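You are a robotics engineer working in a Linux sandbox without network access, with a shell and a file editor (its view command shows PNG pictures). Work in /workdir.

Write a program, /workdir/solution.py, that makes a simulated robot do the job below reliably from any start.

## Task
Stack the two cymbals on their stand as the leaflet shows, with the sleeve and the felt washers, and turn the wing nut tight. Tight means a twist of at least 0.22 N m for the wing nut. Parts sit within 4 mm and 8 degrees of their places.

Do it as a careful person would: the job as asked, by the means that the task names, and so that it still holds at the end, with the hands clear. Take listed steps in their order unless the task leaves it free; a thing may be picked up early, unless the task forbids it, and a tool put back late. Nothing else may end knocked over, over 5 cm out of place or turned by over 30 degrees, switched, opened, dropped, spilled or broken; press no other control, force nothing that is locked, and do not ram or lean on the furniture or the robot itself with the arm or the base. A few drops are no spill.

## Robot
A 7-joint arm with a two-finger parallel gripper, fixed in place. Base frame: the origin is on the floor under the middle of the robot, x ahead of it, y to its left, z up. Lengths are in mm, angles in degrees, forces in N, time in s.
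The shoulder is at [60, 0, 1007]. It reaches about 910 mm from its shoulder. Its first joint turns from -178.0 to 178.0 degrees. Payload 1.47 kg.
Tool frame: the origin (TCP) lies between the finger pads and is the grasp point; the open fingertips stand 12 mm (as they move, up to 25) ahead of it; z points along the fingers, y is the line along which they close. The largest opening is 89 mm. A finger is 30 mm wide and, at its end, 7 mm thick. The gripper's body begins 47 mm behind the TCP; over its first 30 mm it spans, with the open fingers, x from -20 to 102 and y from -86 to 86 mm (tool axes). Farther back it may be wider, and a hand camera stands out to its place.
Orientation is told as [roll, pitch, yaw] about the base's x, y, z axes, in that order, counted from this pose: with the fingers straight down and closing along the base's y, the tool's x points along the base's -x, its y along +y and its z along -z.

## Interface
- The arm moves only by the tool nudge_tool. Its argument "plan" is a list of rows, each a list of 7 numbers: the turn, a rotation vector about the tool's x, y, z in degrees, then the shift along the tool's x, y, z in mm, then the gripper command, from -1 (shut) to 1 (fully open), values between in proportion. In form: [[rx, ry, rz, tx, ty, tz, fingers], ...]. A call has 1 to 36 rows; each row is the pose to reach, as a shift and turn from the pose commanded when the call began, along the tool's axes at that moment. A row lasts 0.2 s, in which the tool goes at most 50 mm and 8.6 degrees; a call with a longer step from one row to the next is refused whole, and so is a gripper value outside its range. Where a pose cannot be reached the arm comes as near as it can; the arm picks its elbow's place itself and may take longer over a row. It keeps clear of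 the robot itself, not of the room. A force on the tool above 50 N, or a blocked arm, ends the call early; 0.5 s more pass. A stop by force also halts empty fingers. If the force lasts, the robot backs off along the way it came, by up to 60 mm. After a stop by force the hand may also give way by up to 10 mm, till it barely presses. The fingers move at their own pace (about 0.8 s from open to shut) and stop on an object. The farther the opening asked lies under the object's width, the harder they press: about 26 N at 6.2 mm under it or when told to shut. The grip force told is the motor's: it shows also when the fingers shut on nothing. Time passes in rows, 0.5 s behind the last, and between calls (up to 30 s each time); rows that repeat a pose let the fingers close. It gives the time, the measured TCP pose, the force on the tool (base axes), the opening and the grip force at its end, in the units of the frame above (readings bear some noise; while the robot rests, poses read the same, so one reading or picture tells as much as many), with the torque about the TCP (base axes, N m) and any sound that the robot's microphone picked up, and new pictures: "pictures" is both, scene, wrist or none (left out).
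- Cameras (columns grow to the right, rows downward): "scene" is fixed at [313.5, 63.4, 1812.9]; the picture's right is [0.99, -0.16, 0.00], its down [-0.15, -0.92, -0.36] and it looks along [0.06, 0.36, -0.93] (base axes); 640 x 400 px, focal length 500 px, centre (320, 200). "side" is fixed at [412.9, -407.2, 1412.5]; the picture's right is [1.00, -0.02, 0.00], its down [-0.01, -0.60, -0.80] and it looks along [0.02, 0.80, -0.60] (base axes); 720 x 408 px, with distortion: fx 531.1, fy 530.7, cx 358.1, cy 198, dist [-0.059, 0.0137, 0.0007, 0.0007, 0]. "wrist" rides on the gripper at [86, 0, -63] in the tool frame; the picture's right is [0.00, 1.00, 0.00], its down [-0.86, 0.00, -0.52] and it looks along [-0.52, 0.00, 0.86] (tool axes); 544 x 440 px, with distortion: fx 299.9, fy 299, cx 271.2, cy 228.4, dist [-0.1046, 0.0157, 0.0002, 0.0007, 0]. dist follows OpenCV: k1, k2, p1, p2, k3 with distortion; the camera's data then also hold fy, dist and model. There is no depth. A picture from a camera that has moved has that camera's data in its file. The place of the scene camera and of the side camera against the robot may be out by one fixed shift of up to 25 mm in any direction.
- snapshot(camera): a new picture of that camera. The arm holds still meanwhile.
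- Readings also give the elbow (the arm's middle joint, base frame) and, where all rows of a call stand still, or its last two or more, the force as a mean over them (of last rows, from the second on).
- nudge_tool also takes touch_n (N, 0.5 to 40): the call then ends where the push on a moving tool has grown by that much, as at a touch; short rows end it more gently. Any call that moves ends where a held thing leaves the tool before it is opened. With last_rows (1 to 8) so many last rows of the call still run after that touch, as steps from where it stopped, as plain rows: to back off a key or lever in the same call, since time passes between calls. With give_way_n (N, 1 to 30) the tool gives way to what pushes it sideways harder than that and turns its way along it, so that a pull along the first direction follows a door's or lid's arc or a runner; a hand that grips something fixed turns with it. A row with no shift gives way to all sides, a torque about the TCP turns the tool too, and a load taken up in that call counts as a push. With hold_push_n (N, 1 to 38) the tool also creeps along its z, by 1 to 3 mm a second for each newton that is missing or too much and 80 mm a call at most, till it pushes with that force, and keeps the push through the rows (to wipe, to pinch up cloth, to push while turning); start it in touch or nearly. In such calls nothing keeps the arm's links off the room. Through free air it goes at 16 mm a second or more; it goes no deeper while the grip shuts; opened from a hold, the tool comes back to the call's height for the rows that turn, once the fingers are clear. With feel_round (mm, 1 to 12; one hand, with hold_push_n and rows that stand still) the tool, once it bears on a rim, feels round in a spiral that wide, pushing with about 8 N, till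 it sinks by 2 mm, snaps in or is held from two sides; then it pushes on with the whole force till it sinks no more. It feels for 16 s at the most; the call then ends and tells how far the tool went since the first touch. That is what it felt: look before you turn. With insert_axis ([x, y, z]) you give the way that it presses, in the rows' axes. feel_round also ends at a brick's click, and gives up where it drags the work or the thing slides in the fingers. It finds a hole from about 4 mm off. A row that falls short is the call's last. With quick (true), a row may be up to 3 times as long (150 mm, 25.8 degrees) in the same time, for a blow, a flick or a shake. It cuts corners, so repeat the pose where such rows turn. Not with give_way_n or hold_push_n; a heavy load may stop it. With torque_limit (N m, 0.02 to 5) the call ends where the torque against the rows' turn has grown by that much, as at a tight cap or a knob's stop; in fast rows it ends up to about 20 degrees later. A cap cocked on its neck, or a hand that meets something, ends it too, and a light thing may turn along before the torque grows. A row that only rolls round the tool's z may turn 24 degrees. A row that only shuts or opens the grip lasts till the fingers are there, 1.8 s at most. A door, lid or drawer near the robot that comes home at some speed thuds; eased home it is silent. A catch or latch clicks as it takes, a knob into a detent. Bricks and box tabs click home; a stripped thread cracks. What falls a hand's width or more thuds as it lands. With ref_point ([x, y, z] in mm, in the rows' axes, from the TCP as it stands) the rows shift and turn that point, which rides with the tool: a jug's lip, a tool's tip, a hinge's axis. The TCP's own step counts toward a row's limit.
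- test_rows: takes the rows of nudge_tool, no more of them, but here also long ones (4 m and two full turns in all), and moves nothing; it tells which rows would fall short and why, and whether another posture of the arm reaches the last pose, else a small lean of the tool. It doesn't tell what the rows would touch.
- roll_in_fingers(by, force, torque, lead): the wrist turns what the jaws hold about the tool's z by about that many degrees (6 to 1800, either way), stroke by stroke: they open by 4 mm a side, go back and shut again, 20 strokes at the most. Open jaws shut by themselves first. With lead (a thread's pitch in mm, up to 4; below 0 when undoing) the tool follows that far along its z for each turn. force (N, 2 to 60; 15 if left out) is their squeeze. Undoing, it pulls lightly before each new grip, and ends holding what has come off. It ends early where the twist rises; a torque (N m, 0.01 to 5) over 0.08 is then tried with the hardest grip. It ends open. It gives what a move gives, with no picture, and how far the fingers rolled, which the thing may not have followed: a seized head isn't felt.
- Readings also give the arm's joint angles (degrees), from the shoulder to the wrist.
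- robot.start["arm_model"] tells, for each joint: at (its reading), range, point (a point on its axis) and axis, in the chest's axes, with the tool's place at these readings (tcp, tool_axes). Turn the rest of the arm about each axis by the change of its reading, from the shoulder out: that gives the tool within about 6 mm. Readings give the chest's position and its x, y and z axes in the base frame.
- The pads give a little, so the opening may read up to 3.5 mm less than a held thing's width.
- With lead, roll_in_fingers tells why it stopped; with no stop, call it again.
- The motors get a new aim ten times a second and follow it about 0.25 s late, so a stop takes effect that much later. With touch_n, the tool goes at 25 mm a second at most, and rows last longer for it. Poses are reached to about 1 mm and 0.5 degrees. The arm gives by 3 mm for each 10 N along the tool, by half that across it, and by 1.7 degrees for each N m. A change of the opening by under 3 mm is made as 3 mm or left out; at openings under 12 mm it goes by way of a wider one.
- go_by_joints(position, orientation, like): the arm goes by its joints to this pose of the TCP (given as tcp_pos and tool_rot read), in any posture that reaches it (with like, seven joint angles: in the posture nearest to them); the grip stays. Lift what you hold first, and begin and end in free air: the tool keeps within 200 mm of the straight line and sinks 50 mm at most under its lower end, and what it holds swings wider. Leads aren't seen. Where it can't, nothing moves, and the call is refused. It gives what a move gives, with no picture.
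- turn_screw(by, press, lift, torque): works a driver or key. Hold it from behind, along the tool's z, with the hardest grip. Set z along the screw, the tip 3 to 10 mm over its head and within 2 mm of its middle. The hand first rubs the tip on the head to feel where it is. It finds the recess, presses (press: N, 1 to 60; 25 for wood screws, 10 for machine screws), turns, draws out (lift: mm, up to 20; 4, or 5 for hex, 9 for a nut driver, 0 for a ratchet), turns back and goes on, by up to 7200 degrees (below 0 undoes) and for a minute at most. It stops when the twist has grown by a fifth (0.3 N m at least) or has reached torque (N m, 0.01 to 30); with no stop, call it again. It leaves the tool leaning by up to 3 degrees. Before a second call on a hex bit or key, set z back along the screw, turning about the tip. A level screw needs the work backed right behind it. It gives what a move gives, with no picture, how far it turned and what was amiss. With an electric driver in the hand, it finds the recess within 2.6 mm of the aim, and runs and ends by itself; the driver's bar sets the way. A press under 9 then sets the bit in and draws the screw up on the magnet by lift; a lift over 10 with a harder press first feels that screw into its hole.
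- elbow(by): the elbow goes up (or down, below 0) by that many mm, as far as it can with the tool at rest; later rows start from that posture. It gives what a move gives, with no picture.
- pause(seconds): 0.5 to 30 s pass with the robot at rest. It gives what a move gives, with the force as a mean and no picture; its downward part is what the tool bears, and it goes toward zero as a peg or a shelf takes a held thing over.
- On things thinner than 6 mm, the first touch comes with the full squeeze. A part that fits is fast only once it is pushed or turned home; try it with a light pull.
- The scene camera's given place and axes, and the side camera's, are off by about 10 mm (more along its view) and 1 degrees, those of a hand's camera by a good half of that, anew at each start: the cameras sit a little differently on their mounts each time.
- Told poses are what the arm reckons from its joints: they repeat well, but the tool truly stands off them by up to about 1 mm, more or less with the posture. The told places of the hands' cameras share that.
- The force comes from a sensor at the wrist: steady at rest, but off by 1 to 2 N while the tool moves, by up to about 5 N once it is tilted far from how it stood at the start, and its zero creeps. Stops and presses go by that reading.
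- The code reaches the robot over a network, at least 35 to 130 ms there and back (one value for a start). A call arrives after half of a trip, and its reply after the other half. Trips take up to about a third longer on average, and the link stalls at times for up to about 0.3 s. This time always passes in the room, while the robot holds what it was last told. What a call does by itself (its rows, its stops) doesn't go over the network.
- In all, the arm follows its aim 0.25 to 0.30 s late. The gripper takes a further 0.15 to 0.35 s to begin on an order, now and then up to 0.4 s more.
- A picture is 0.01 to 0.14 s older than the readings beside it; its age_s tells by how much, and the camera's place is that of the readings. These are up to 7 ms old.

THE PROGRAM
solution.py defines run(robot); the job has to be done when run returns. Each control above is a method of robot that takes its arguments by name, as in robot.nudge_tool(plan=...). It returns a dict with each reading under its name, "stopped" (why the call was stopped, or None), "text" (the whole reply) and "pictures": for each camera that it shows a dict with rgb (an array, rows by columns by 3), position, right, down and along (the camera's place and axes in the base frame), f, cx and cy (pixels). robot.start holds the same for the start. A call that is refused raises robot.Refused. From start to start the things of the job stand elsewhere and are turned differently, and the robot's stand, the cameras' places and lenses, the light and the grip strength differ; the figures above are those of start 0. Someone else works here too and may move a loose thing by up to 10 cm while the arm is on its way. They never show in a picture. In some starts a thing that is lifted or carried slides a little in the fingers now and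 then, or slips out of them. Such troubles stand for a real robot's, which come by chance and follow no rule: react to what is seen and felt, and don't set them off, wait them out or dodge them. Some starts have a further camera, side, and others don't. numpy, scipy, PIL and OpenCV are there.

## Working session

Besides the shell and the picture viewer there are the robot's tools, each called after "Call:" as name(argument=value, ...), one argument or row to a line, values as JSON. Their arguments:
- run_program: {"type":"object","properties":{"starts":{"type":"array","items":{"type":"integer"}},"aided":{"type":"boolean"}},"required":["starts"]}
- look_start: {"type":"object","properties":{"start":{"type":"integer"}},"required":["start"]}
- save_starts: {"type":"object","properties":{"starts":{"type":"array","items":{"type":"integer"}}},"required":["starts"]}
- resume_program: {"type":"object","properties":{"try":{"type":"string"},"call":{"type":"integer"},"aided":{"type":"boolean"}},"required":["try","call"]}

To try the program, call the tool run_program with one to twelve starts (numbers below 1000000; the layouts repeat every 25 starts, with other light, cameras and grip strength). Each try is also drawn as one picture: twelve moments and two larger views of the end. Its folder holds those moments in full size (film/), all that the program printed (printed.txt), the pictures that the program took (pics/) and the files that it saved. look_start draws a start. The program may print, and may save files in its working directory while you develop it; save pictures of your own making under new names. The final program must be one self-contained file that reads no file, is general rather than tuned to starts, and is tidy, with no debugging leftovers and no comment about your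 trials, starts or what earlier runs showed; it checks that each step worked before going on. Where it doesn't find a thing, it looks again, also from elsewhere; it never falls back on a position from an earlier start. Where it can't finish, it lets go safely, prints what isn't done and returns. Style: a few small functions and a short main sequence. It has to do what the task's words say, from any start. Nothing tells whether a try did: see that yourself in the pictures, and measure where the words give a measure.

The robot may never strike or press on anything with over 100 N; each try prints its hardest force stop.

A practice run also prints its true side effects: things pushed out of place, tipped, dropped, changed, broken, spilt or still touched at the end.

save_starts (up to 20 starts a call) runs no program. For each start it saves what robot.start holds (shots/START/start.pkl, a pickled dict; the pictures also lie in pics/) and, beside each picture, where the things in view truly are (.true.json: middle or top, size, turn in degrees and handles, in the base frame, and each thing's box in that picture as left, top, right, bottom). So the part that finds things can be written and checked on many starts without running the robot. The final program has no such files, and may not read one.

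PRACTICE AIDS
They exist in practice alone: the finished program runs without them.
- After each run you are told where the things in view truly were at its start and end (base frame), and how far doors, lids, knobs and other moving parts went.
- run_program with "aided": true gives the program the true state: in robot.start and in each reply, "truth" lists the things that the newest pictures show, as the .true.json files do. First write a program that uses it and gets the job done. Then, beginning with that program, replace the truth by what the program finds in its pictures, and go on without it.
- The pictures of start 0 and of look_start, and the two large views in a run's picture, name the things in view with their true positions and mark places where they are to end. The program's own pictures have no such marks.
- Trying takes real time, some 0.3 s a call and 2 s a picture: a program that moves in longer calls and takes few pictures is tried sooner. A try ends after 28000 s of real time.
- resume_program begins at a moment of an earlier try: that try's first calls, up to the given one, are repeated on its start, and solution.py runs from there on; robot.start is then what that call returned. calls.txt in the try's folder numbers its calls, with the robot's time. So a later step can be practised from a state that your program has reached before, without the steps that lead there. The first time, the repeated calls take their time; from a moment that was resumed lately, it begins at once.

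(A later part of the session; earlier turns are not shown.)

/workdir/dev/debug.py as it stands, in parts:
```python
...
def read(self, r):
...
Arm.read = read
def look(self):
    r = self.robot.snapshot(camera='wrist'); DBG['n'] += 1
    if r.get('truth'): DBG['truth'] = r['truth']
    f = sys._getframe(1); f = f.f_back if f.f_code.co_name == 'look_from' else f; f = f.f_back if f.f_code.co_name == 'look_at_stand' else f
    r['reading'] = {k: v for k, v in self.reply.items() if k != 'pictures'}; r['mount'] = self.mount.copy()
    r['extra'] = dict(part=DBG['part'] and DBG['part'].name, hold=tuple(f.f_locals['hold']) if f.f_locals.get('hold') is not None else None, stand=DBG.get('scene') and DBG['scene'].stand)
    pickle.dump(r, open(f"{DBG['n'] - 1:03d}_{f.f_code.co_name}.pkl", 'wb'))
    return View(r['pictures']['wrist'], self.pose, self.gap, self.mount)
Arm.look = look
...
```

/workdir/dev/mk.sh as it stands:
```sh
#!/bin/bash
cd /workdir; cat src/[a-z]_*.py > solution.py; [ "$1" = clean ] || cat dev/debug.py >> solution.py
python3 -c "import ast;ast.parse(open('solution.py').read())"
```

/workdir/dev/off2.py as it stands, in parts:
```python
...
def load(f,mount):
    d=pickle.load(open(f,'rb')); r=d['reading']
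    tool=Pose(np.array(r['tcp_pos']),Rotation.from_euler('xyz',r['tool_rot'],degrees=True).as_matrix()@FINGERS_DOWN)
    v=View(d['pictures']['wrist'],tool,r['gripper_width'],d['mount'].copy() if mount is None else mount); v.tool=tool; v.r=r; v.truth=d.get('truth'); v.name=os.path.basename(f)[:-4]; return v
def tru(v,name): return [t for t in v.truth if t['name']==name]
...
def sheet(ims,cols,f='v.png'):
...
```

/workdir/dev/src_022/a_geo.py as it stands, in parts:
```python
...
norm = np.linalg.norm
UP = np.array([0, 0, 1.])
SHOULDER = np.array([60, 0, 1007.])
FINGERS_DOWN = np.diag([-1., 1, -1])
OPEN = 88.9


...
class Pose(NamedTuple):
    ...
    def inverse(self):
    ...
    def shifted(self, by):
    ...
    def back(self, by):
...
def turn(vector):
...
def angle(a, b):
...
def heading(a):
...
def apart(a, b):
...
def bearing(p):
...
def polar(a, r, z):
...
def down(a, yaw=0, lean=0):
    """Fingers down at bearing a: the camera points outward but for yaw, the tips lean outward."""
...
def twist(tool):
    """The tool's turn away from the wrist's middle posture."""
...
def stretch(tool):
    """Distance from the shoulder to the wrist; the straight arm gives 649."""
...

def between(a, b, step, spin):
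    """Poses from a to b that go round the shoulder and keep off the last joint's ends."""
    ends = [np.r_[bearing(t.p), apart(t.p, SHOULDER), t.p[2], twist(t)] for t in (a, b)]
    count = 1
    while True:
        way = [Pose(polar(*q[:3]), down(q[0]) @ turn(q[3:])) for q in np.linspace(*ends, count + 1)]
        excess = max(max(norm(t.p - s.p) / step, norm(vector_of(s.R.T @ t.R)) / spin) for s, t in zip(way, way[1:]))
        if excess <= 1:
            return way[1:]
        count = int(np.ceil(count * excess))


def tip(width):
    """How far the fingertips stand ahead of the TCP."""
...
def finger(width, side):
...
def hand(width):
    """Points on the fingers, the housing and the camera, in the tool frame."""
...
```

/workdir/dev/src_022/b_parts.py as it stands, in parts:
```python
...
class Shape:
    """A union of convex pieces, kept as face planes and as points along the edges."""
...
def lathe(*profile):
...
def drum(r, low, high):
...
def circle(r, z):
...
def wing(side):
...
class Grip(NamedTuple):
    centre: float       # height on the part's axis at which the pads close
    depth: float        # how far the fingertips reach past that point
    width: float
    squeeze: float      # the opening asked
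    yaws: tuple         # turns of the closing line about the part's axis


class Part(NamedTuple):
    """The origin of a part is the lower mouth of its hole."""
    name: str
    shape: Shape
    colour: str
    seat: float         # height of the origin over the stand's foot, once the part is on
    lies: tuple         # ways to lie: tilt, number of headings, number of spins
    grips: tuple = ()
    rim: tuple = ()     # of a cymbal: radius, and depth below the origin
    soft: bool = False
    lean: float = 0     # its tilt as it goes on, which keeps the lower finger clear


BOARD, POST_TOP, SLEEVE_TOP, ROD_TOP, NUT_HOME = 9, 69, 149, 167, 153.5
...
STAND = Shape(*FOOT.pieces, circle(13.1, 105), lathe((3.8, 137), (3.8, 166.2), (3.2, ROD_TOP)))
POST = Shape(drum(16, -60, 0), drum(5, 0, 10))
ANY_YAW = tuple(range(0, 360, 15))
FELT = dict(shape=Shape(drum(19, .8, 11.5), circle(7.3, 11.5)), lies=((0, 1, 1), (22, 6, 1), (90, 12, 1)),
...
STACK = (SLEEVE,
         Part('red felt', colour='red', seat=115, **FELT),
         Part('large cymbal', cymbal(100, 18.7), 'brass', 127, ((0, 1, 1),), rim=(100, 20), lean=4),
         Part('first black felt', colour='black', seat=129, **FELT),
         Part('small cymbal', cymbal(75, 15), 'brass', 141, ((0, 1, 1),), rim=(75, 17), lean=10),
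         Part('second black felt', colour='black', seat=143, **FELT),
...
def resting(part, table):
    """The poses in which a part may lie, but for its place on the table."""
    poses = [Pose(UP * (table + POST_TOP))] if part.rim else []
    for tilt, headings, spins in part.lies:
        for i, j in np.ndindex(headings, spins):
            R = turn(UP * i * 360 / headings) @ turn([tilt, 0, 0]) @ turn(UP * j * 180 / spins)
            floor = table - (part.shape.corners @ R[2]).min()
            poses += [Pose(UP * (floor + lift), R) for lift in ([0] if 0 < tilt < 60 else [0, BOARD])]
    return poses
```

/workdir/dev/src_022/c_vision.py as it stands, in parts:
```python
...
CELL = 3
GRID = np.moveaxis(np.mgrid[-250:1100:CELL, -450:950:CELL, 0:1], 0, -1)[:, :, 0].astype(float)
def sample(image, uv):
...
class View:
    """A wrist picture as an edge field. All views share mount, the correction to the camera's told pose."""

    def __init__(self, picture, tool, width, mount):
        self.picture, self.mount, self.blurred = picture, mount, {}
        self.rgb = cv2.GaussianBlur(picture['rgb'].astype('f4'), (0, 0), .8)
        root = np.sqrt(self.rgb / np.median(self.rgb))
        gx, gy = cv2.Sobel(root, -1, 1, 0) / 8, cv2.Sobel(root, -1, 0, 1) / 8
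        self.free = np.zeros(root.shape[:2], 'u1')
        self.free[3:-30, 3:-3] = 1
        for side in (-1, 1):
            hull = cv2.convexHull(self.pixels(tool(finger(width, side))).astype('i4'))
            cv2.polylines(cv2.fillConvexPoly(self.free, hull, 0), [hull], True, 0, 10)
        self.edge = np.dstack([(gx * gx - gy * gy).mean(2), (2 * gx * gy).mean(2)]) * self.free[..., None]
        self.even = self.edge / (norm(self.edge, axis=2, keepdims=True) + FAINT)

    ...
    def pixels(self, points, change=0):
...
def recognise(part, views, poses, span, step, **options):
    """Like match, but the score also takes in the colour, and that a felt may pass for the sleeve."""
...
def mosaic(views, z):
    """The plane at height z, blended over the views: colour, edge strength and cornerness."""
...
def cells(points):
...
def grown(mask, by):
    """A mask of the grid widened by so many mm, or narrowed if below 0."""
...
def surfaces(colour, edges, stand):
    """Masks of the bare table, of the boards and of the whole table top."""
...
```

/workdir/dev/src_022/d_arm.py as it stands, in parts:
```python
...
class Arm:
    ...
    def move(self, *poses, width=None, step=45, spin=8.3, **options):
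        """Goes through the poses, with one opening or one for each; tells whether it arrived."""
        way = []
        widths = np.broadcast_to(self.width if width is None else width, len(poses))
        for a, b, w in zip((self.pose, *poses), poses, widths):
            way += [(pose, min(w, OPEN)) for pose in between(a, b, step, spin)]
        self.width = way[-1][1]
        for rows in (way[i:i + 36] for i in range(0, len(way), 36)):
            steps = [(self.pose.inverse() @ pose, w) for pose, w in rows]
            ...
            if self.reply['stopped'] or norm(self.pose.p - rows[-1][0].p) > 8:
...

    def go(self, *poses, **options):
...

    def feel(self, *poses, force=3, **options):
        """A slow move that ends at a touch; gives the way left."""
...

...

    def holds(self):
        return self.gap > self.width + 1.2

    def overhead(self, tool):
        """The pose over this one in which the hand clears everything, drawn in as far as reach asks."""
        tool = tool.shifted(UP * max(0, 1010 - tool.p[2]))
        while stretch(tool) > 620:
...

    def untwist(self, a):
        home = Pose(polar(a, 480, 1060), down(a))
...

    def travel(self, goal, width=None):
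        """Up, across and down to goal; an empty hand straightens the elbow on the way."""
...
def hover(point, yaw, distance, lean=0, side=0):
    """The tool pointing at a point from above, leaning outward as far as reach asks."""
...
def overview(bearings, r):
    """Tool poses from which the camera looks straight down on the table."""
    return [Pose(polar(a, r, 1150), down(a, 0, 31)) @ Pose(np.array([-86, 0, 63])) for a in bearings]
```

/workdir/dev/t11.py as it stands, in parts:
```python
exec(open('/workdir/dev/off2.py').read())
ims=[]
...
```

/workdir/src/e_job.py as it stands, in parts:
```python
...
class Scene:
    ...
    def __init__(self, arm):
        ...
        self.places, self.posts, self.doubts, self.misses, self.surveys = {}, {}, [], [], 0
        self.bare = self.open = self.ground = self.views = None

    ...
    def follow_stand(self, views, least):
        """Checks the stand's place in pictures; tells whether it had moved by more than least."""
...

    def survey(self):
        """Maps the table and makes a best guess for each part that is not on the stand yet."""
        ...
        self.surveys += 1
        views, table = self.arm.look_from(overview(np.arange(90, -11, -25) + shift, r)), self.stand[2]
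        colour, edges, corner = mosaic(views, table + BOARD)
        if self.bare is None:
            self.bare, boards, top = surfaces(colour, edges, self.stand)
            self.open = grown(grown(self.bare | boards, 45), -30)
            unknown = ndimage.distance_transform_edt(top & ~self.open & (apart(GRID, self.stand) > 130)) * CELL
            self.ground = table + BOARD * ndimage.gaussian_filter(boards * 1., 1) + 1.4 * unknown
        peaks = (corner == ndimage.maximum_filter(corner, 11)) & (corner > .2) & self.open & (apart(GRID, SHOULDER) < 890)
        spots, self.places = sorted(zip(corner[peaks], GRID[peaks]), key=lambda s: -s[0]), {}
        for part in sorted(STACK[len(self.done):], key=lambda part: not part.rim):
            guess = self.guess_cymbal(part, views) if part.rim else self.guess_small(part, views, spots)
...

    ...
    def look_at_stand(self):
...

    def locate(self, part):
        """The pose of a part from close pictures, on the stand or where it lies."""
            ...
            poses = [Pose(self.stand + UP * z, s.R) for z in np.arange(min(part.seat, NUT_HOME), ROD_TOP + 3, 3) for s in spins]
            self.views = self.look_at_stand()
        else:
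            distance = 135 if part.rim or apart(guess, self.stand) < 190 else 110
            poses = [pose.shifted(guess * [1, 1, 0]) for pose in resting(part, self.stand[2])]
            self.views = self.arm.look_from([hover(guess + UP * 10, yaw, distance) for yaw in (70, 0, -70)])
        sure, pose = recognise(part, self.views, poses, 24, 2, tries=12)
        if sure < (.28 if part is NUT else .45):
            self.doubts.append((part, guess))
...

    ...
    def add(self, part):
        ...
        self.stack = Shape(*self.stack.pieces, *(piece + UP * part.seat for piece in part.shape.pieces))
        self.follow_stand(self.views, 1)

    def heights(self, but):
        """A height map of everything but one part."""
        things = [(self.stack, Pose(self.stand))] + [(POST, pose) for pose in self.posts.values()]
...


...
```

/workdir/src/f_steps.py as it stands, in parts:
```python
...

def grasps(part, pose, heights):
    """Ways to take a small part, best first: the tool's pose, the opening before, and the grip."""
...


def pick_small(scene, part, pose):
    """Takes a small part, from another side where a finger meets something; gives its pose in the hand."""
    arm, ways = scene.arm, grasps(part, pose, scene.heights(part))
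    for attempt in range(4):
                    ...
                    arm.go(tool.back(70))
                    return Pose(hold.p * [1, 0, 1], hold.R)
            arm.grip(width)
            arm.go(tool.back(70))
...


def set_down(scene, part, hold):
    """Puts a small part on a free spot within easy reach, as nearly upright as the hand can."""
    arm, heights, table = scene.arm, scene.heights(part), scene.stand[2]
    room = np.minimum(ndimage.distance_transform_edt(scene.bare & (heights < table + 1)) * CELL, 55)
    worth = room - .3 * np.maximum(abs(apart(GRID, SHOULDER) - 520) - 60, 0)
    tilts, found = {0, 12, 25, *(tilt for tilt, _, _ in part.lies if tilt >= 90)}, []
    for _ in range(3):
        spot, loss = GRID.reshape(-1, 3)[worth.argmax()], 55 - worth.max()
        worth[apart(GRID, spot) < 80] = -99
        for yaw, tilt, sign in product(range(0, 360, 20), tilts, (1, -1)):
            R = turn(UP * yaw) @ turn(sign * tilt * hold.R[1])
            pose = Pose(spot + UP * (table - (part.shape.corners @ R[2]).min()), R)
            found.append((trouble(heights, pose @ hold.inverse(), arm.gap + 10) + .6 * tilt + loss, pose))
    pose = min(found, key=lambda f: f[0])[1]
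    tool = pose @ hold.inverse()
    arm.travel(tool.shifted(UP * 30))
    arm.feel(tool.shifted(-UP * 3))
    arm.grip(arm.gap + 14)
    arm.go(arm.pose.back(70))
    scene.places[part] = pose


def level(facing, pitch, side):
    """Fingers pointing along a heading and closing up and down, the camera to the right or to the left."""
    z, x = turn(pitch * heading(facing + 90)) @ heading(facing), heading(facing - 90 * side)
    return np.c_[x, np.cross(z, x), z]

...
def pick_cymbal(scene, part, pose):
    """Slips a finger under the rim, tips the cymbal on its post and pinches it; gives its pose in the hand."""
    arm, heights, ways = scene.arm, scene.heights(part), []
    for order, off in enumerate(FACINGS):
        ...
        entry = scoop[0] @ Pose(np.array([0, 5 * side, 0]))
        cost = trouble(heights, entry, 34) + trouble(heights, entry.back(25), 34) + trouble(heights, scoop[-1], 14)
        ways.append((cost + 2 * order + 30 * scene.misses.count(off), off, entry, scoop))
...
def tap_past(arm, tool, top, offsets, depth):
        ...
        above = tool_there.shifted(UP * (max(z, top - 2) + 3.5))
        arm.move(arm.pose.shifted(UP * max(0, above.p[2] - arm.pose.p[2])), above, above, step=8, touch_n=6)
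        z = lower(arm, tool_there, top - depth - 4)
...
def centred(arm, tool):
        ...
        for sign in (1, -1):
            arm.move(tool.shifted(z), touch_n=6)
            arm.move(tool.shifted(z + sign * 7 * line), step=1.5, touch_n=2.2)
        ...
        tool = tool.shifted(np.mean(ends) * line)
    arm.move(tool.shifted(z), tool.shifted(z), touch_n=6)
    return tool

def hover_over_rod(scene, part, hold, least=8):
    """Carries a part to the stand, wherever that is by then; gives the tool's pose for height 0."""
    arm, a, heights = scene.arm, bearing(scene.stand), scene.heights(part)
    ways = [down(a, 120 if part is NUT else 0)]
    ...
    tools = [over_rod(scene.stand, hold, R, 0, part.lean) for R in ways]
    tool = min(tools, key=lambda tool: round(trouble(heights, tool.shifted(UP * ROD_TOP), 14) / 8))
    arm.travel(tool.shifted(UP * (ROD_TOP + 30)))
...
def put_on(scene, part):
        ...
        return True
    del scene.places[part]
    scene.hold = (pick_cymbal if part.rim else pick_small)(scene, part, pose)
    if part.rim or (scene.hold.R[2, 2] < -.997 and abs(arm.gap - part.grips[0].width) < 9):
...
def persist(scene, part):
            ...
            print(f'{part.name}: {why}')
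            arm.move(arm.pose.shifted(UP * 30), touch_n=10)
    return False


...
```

```bash
cd /workdir; python3 - <<'E'
def edit(f, *pairs):
    s=open(f).read()
    for a,b in pairs:
        if isinstance(a,tuple):
            i=s.index(a[0]); j=s.index(a[1],i) if a[1] else len(s); s=s[:i]+b+s[j:]
        else:
            assert s.count(a)==1,(f,a,s.count(a)); s=s.replace(a,b)
    open(f,'w').write(s)
open('dev/ed.py','w').write('''def edit(f, *pairs):
    f='/workdir/src/'+f if '/' not in f else f; s=open(f).read()
    for a,b in pairs:
        if isinstance(a,tuple):
            i=s.index(a[0]); j=s.index(a[1],i) if a[1] else len(s); s=s[:i]+b+s[j:]
        else:
            assert s.count(a)==1,(f,a,s.count(a)); s=s.replace(a,b)
    open(f,'w').write(s)
''')
edit('src/a_geo.py',
('''def between(a, b''','''def drawn_in(tool, reach):
    while stretch(tool) > reach:
        tool = tool.shifted(-2 * heading(bearing(tool.p)))
    return tool


def between(a, b'''),
('''    count = 1
    while True:
        way = [Pose(polar(*q[:3]), down(q[0]) @ turn(q[3:])) for q in np.linspace(*ends, count + 1)]
''','''    count, reach = 1, max(635, stretch(a), stretch(b)) + 1
    while True:
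        way = [drawn_in(Pose(polar(*q[:3]), down(q[0]) @ turn(q[3:])), reach) for q in np.linspace(*ends, count + 1)]
'''),
("OPEN = 88.9\n","CAMERA = np.array([86, 0, -63.])        # in the tool frame\nOPEN = 88.9\n"))
edit('src/b_parts.py',
("    yaws: tuple         # turns of the closing line about the part's axis\n","    turns: tuple        # ways to turn the closing line: about the part's axis, then towards it\n    cost: float = 0\n"),
("tilt, number of headings, number of spins","tilt, number of headings, spins about its axis"),
(("ANY_YAW =","STACK ="),'''ALL_ROUND, HALF_TURN = tuple((yaw, 0) for yaw in range(0, 360, 15)), range(0, 180, 15)
FLAT = 0, 1, (0,)
FELT = dict(shape=Shape(drum(19, .8, 11.5), circle(7.3, 11.5)), lies=(FLAT, (22, 6, (0,)), (90, 12, (0,))),
            grips=(Grip(7, 5, 38, 29, ALL_ROUND),), soft=True)
SLEEVE = Part('sleeve', Shape(drum(19, .8, 9.2), lathe((5.5, 9), (5.5, 42), (4.8, 44.6))), 'black', 105,
              (FLAT, (22, 8, (0,)), (111, 18, (0,))), (Grip(28, 11, 11.4, 0, ALL_ROUND),))
BY_HUB = Grip(8, 5.5, 21, 0, ((0, 0), (180, 0)))
BY_WING_TIPS = Grip(16.4, 8, 48.5, 40, ((90, 0), (270, 0)))
END_TO_END = Grip(10, 8, 19.5, 0, tuple(product((0, 180), (90, -90))), cost=22)
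NUT = Part('wing nut', Shape(drum(10.3, .4, 12.6), circle(4.2, .4), circle(4.2, 12.6), wing(1), wing(-1)), 'steel', 162.5,
           ((0, 1, HALF_TURN), (28, 6, HALF_TURN), (90, 24, (-20, 0, 20)), (110, 24, (0,)), (129, 24, (0,)), (180, 1, HALF_TURN)),
           (BY_HUB, BY_WING_TIPS, END_TO_END))
'''),
("127, ((0, 1, 1),)","127, (FLAT,)"),("141, ((0, 1, 1),)","141, (FLAT,)"),
('''        for i, j in np.ndindex(headings, spins):
            R = turn(UP * i * 360 / headings) @ turn([tilt, 0, 0]) @ turn(UP * j * 180 / spins)
''','''        for yaw, spin in product(range(0, 360, 360 // headings), spins):
            R = turn(UP * yaw) @ turn([tilt, 0, 0]) @ turn(UP * spin)
'''))
edit('src/c_vision.py',
("def __init__(self, picture, tool, width, mount):","def __init__(self, picture, mount, in_the_way):"),
('''        for side in (-1, 1):
            hull = cv2.convexHull(self.pixels(tool(finger(width, side))).astype('i4'))
''','''        for corners in in_the_way:
            hull = cv2.convexHull(self.pixels(corners).clip(-9999, 9999).astype('i4'))
'''))
edit('src/d_arm.py',
("        self.width = way[-1][1]\n","        self.width, way = way[-1][1], way + way[-1:]\n"),
(("    def feel","    def holds"),'''    def feel(self, pose, force=3):
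        """A slow move that ends at a touch; gives the way left."""
        return 0 if self.move(pose, step=3, touch_n=force) else norm(self.pose.p - pose.p)

    def grip(self, width):
        self.go(self.pose, width=width)

'''),
(("        tool = tool.shifted(UP * max(0, 1010","    def untwist"),'''        return drawn_in(tool.shifted(UP * max(0, 1010 - tool.p[2])), 620)

'''),
(("    def look(self)","def hover"),'''    def look(self, in_the_way=()):
        fingers = [self.pose(finger(self.gap, side)) for side in (-1, 1)]
        return View(self.robot.snapshot(camera='wrist')['pictures']['wrist'], self.mount, [*fingers, *in_the_way])

    def look_from(self, poses, in_the_way=()):
        views = []
        for pose in poses:
            (self.go if views else self.travel)(pose, width=OPEN)
            views.append(self.look(in_the_way))
        return views


'''),
("Pose(np.array([-86, 0, 63]))","Pose(-CAMERA)"))
edit('src/e_job.py',
("        views, table = self.arm.look_from(overview(np.arange(90, -11, -25) + shift, r)), self.stand[2]\n",
 "        views, table = self.arm.look_from(overview(np.arange(90, -11, -25) + shift, r), self.stacked()), self.stand[2]\n"),
("    def survey(self):",'''    def stacked(self):
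        return [self.stand + piece for piece in self.stack.pieces[len(STAND.pieces):]]

    def survey(self):'''),
("    def locate(self, part):",'''    def look_at(self, part, point):
        """Pictures of a point from three sides; the hand keeps clear of things, and so does the sight where it can."""
        room, shift = Room(self, part), (0, 15, -15)[len(self.doubts) % 3]
        for distance in range(135 if part.rim else 110, 260, 15):
            looks = [hover(point + UP * 10, yaw + shift, distance) for yaw in (70, 0, -70, -130, 130)]
            if all(room.gaps(tool(hand(OPEN))).min() > 12 for tool in looks):
                break
        looks.sort(key=lambda tool: room.gaps(np.linspace(point, tool(CAMERA), 50)[8:], below=True).min() < 12)
        return self.arm.look_from(sorted(looks[:3], key=lambda tool: twist(tool)[2]), self.stacked())

    def locate(self, part):'''),
("            distance = 135 if part.rim or apart(guess, self.stand) < 190 else 110\n",""),
("            self.views = self.arm.look_from([hover(guess + UP * 10, yaw, distance) for yaw in (70, 0, -70)])\n","            self.views = self.look_at(part, guess)\n"),
("self.follow_stand(self.views, 1)","self.follow_stand(self.views, 1.8)"),
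(("\n    def heights",None),'''

class Room:
    """What the hand has to keep clear of: the ground, and upright cylinders round all things but one part."""

    def __init__(self, scene, but):
        things = [(scene.stack, Pose(scene.stand)), *((POST, pose) for pose in scene.posts.values()),
                  *((part.shape, pose) for part, pose in scene.places.items() if part is not but)]
        pieces = [pose(piece) for shape, pose in things for piece in shape.pieces]
        self.ground, self.low, self.high = scene.ground, *(np.array([end(p, 0) for p in pieces]) for end in (np.min, np.max))
        self.middle = (self.low + self.high) / 2
        self.radius = np.array([apart(piece, middle).max() + 3 for piece, middle in zip(pieces, self.middle)])

    def gaps(self, points, below=False):
        """How far points are from the things; the room under them counts only with below."""
        z = points[:, 2:]
        gaps = np.maximum(apart(points[:, None], self.middle) - self.radius, z - self.high[:, 2])
        return (np.maximum(gaps, self.low[:, 2] - z - 3) if below else gaps).min(1)

    def trouble(self, tool, width, below=False):
        """A cost for a tool pose: nearness to things, to the ends of the reach and to the wrist's ends."""
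        wrist, reach = norm(twist(tool)), stretch(tool)
        if wrist > 150 or reach > 642:
            return np.inf
        points = tool(hand(width))
        gap = min(self.gaps(points, below).min(), (points[:, 2] - self.ground[tuple(cells(points).T)]).min())
        return 6 * max(0, 1.5 - gap) + .5 * max(0, reach - 625) + .1 * max(0, 350 - reach) + .03 * wrist


def aligned(R, axis, own=UP):
    """R, turned the shortest way that brings its direction own onto axis."""
    across = np.cross(R @ own, axis)
    return turn(across / (norm(across) + 1e-12) * angle(R @ own, axis)) @ R


'''))
edit('src/f_steps.py',
(("def grasps","def pick_small"),'''def grasps(part, pose, room):
    """Ways to take a small part, best first: the tool's pose, the opening before, and the grip."""
    found, floor = [], pose(part.shape.corners)[:, 2].min()
    for grip in part.grips:
        for (yaw, tilt), pitch, roll in product(grip.turns, range(-130, 131, 10), (0, -10, 10) if part is NUT else (0,)):
            R = pose.R @ turn(UP * yaw) @ FINGERS_DOWN @ turn([tilt, 0, 0]) @ turn([0, pitch, 0]) @ turn([roll, 0, 0])
            if R[2, 2] > -.45:
                continue
            straight = grip is part.grips[0] and pitch == roll == 0
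            shift = 0 if straight or tilt else np.clip(30 * R[2, 0], -10, 10)
            width = grip.width + (9 if straight else 12)
            tool = Pose(pose(UP * grip.centre), R) @ Pose(np.array([shift, 0, grip.depth - tip(grip.width)]))
            low = min(tool(finger(w, side))[:, 2].min() for w in (width, grip.width) for side in (-1, 1))
            rise = max(0, floor + 1 - low) / -R[2, 2]
            tool, bite = tool.back(rise), grip.depth - rise - np.radians(abs(roll)) * grip.width / 2
            if bite > 2:
                cost = max(room.trouble(tool, width, below=True), room.trouble(tool.back(70), width))
                cost += grip.cost + 3 * max(0, 6 - bite) + 20 * (not straight) + .2 * abs(pitch) + .4 * abs(roll)
                found.append((cost, tool, width, grip))
    return [f[1:] for f in sorted(found, key=lambda f: f[0]) if f[0] < 120]


'''),
("grasps(part, pose, scene.heights(part))","grasps(part, pose, Room(scene, part))"),
('''                    return Pose(hold.p * [1, 0, 1], hold.R)
''','''                    return hold.shifted([0, -hold(UP * grip.centre)[1], 0])
'''),
(("def set_down","def level"),'''def set_down(scene, part, hold):
    """Puts a part on a free spot within easy reach, as nearly upright as the hand can, or else with its top to the robot."""
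    arm, room, table = scene.arm, Room(scene, part), scene.stand[2]
    spots = GRID[::3, ::3].reshape(-1, 3)
    free = np.minimum(ndimage.distance_transform_edt(scene.bare)[::3, ::3].ravel() * CELL, room.gaps(spots))
    loss = np.maximum(norm(part.shape.corners, axis=1).max() + 30 - free, 0) + .3 * np.maximum(abs(apart(spots, SHOULDER) - 540) - 60, 0)
    tilts, found = [turn(tilt * hold.R[1]) for tilt in (0, 12, -12, 25, -25, 33, -33)], []
    tilts += [turn(sign * tilt * (np.eye(3)[0] if part is NUT else hold.R[1])) for tilt, *_ in part.lies if tilt >= 90 for sign in (1, -1)]
    for _ in range(3):
        spot, cost = spots[loss.argmin()], loss.min()
        loss[apart(spots, spot) < 80] = 999
        for yaw, tilt in product(range(0, 360, 20), tilts):
            R = turn(UP * yaw) @ tilt
            pose = Pose(spot + UP * (table - (part.shape.corners @ R[2]).min()), R)
            awkward = .6 * angle(R[:, 2], UP) + 8 * R[:, 2] @ heading(bearing(spot)) * (R[2, 2] < .5)
            found.append((room.trouble(pose @ hold.inverse(), arm.gap + 10) + awkward + cost, pose))
    pose = min(found, key=lambda f: f[0])[1]
    tool = pose @ hold.inverse()
    arm.travel(tool.shifted(UP * 30))
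    arm.feel(tool.shifted(-UP * 8))
    arm.grip(arm.gap + 14)
    arm.go(arm.pose.back(70))
    scene.places[part] = pose


'''),
("arm, heights, ways = scene.arm, scene.heights(part), []","arm, room, ways = scene.arm, Room(scene, part), []"),
("trouble(heights, entry, 34) + trouble(heights, entry.back(25), 34) + trouble(heights, scoop[-1], 14)","room.trouble(entry, 34) + room.trouble(entry.back(25), 34) + room.trouble(scoop[-1], 14)"),
("arm, a, heights = scene.arm, bearing(scene.stand), scene.heights(part)","arm, a, room = scene.arm, bearing(scene.stand), Room(scene, part)"),
("trouble(heights, tool.shifted(UP * ROD_TOP), 14)","room.trouble(tool.shifted(UP * ROD_TOP), 14)"),
("above, above, step=8","above, step=8"),
("arm.move(tool.shifted(z), tool.shifted(z), touch_n=6)","arm.move(tool.shifted(z), touch_n=6)"),
("    del scene.places[part]\n",""),
('''            arm.move(arm.pose.shifted(UP * 30), touch_n=10)
''','''            arm.move(arm.pose.shifted(UP * 30), touch_n=10)
            arm.move(arm.pose)
'''))
edit('dev/debug.py',
("def look(self):","def look(self, in_the_way=()):"),
("    return View(r['pictures']['wrist'], self.pose, self.gap, self.mount)","    return View(r['pictures']['wrist'], self.mount, [*(self.pose(finger(self.gap, s)) for s in (-1, 1)), *in_the_way])"),
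("f.f_code.co_name == 'look_at_stand'","f.f_code.co_name in ('look_at_stand', 'look_at')"),
("stand=DBG.get('scene') and DBG['scene'].stand)","stand=DBG.get('scene') and DBG['scene'].stand, way=list(in_the_way))"))
edit('dev/off2.py',
("v=View(d['pictures']['wrist'],tool,r['gripper_width'],d['mount'].copy() if mount is None else mount)","v=View(d['pictures']['wrist'],d['mount'].copy() if mount is None else mount,[tool(finger(r['gripper_width'],s)) for s in (-1,1)]+d.get('extra',{}).get('way',[])); v.extra=d.get('extra')"))
E
dev/mk.sh
cat > dev/t12.py <<'E'
exec(open('/workdir/dev/off2.py').read())
FAINT=float(sys.argv[1])**2
out=[]
for d in sorted(glob.glob('/workdir/runs/02[23]_*')):
    fs=[f for f in sorted(glob.glob(d+'/*locate.pkl'))]
    for i in range(0,len(fs)-2,3):
        e=pickle.load(open(fs[i+1],'rb'))
        if e['extra']['part']!='wing nut': continue
        vs=[load(f,None) for f in fs[i:i+3]]
        t=vs[1].tool; g=t.p+t.R[:,2]*(t.p[2]-760)/-t.R[2,2]
        if apart(g,e['extra']['stand'])<40: continue
        s,p=recognise(NUT,vs,[q.shifted(g*[1,1,0]) for q in resting(NUT,740.3)],24,2,tries=12)
        T=[t for v in vs for t in tru(v,'wing nut')]
        err=norm(p(UP*11.5)-T[0]['centre']) if T else 999
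        ring=p(np.vstack([lathe((7,6)),[[x,0,15] for x in (-20,-16,-12,12,16,20)]*3]))
        r,g_,b=np.median(np.vstack([sample(v.rgb,v.pixels(ring))/np.median(v.rgb.reshape(-1,3),0) for v in vs]),0)
        out.append((err<3,s,err,d[-7:]+':'+vs[0].name[:3],r/g_,b/g_))
for ok in (1,0): print(ok,' '.join('%.2f(%s)'%(o[1],o[3][4:] if ok or o[2]>40 else '%s e%.0f'%(o[3][4:],o[2])) for o in sorted(out) if o[0]==ok))
E
(python3 dev/t12.py .015 > /tmp/a.txt &  python3 dev/t12.py .008 > /tmp/b.txt; wait); cat /tmp/a.txt /tmp/b.txt
```

```text
1 0.34(106:365) 0.37(106:287) 0.44(106:340) 0.47(119:318) 0.47(116:275) 0.48(109:305) 0.49(109:326) 0.49(119:295) 0.49(102:319) 0.50(110:322) 0.50(107:297) 0.51(107:321) 0.51(101:340) 0.51(107:275) 0.51(110:300) 0.51(101:281) 0.51(105:279) 0.52(101:253) 0.52(101:390) 0.54(116:293) 0.55(101:374) 0.56(102:301)
0 0.04(106:302) 0.16(106:546) 0.17(106:584) 0.17(106:508) 0.18(106:403) 0.21(101:323) 0.25(106:384) 0.25(106:466) 0.27(106:447) 0.27(106:565) 0.29(106:422) 0.29(106:485) 0.31(106:527) 0.32(101:304) 0.34(106:321)
1 0.38(106:365) 0.39(106:287) 0.42(101:281) 0.46(106:340) 0.50(119:318) 0.51(119:295) 0.52(109:305) 0.52(116:275) 0.52(109:326) 0.53(110:322) 0.54(102:319) 0.54(107:297) 0.54(101:340) 0.54(101:390) 0.54(105:279) 0.54(107:275) 0.54(110:300) 0.55(101:253) 0.56(107:321) 0.56(116:293) 0.58(101:374) 0.59(102:301)
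0 0.08(106:302) 0.19(106:546) 0.21(106:403) 0.22(106:584) 0.22(106:508) 0.26(106:485) 0.27(101:323) 0.27(106:384) 0.29(106:466) 0.33(106:527) 0.33(106:565) 0.34(101:304) 0.35(106:447) 0.36(106:422) 0.37(106:321)
```

```bash
cd /workdir; cat > dev/t13.py <<'E'
exec(open('/workdir/dev/off2.py').read())
ims=[]
runs=sorted(glob.glob('/workdir/runs/023_*'))+['/workdir/runs/022_start105','/workdir/runs/022_start109','/workdir/runs/019_start100','/workdir/runs/019_start104']
for d in runs:
    V=[load(f,None) for f in sorted(glob.glob(d+'/*survey.pkl'))[:5]]; S=V[0].extra['stand']
    col,ed,co=mosaic(V,749); bare,wood,top=surfaces(col,ed,S)
    known=grown(grown(bare|wood,45),-30); k2=grown(grown(bare|wood,45),-52)
    im=col[...,::-1].astype('u1').copy(); im[~k2]=im[~k2]*.6; im[~known]=im[~known]*.4
    i=(co==ndimage.maximum_filter(co,11))&known&(co>.2)&(apart(GRID,SHOULDER)<890)
    for p,c in zip(GRID[i],co[i]): cv2.circle(im,(int((p[1]+450)/3),int((p[0]+250)/3)),8,(0,0,255) if k2[tuple(cells(p[None])[0])] else (255,255,0))
    ims.append(im[70:420,70:450])
sheet(ims,4)
E
python3 dev/t13.py
```

```text
(no output)
```

View /workdir/dev/v.png

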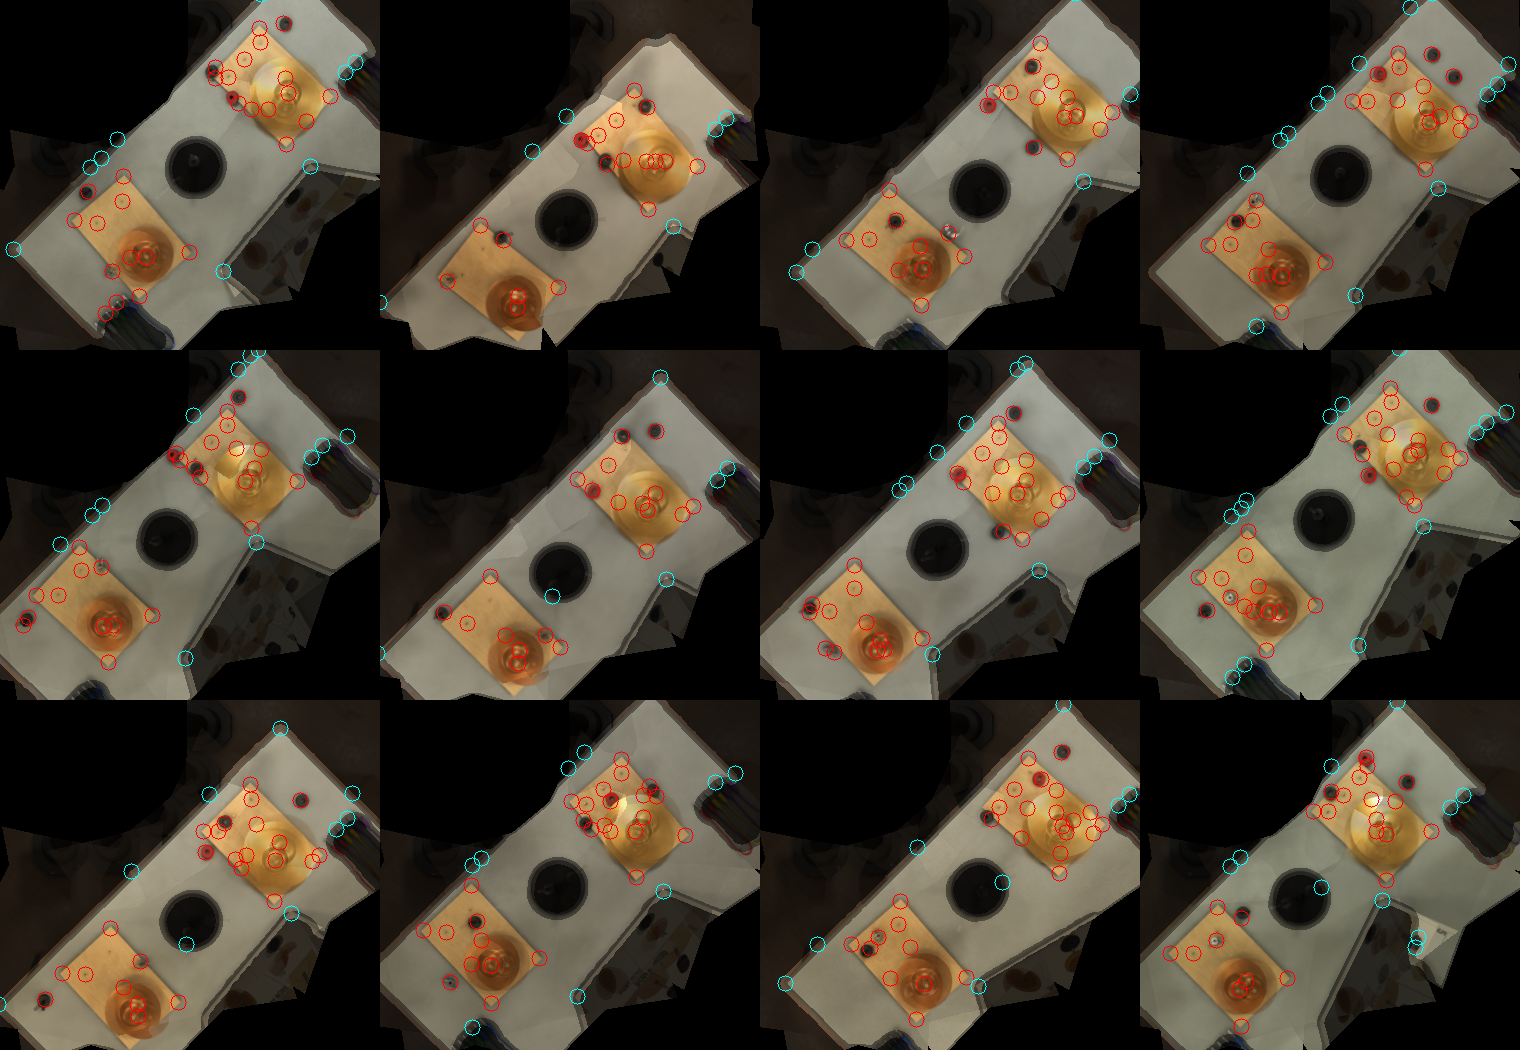

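```bash
cd /workdir; python3 - <<'E'
exec(open('dev/ed.py').read())
edit('e_job.py',
("self.bare = self.open = self.ground = self.views = None","self.bare = self.likely = self.ground = self.views = self.hold = None"),
(("        if self.bare is None:","        for part in sorted(STACK"),'''        if self.bare is None:
            self.map_table(colour, edges)
        corner *= self.likely ** 2
        peaks = (corner == ndimage.maximum_filter(corner, 11)) & (corner > .15) & (apart(GRID, SHOULDER) < 890)
        spots, self.places = sorted(zip(corner[peaks], GRID[peaks]), key=lambda s: -s[0]), {}
'''),
("    def stacked(self):",'''    def map_table(self, colour, edges):
        """Where parts are likely to lie, and how high the ground is; what is neither table nor board counts as a hill."""
        self.bare, boards, top = surfaces(colour, edges, self.stand)
        known = grown(self.bare | boards | (apart(GRID, self.stand) < 100), 45)
        self.likely = .7 * grown(known, -30) + .3 * grown(known, -52)
        unknown = ndimage.distance_transform_edt(top & (self.likely == 0)) * CELL
        self.ground = self.stand[2] + BOARD * ndimage.gaussian_filter(boards * 1., 1) + 1.4 * unknown

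    def stacked(self):'''),
('''        views, table = self.arm.look_from(overview(np.arange(90, -11, -25) + shift, r), self.stacked()), self.stand[2]
        colour, edges, corner = mosaic(views, table + BOARD)''','''        views = self.arm.look_from(overview(np.arange(90, -11, -25) + shift, r), self.stacked())
        colour, edges, corner = mosaic(views, self.stand[2] + BOARD)'''),
("        if sure < (.28 if part is NUT else .45):","        if sure * self.likely[tuple(cells(pose.p[None])[0])] < (.3 if part is NUT else .45):"))
E
sed -i 's/if sure \* self.likely\[tuple(cells(pose.p\[None\])\[0\])\] < /if sure * likely < /' src/e_job.py
python3 - <<'E'
exec(open('/workdir/dev/ed.py').read())
edit('e_job.py',
("            self.views = self.look_at_stand()\n","            self.views, likely = self.look_at_stand(), 1\n"),
("            self.views = self.look_at(part, guess)\n","            self.views, likely = self.look_at(part, guess), max(.7, self.likely[tuple(cells(guess[None])[0])])\n"))
E
dev/mk.sh
```

```text
(no output)
```

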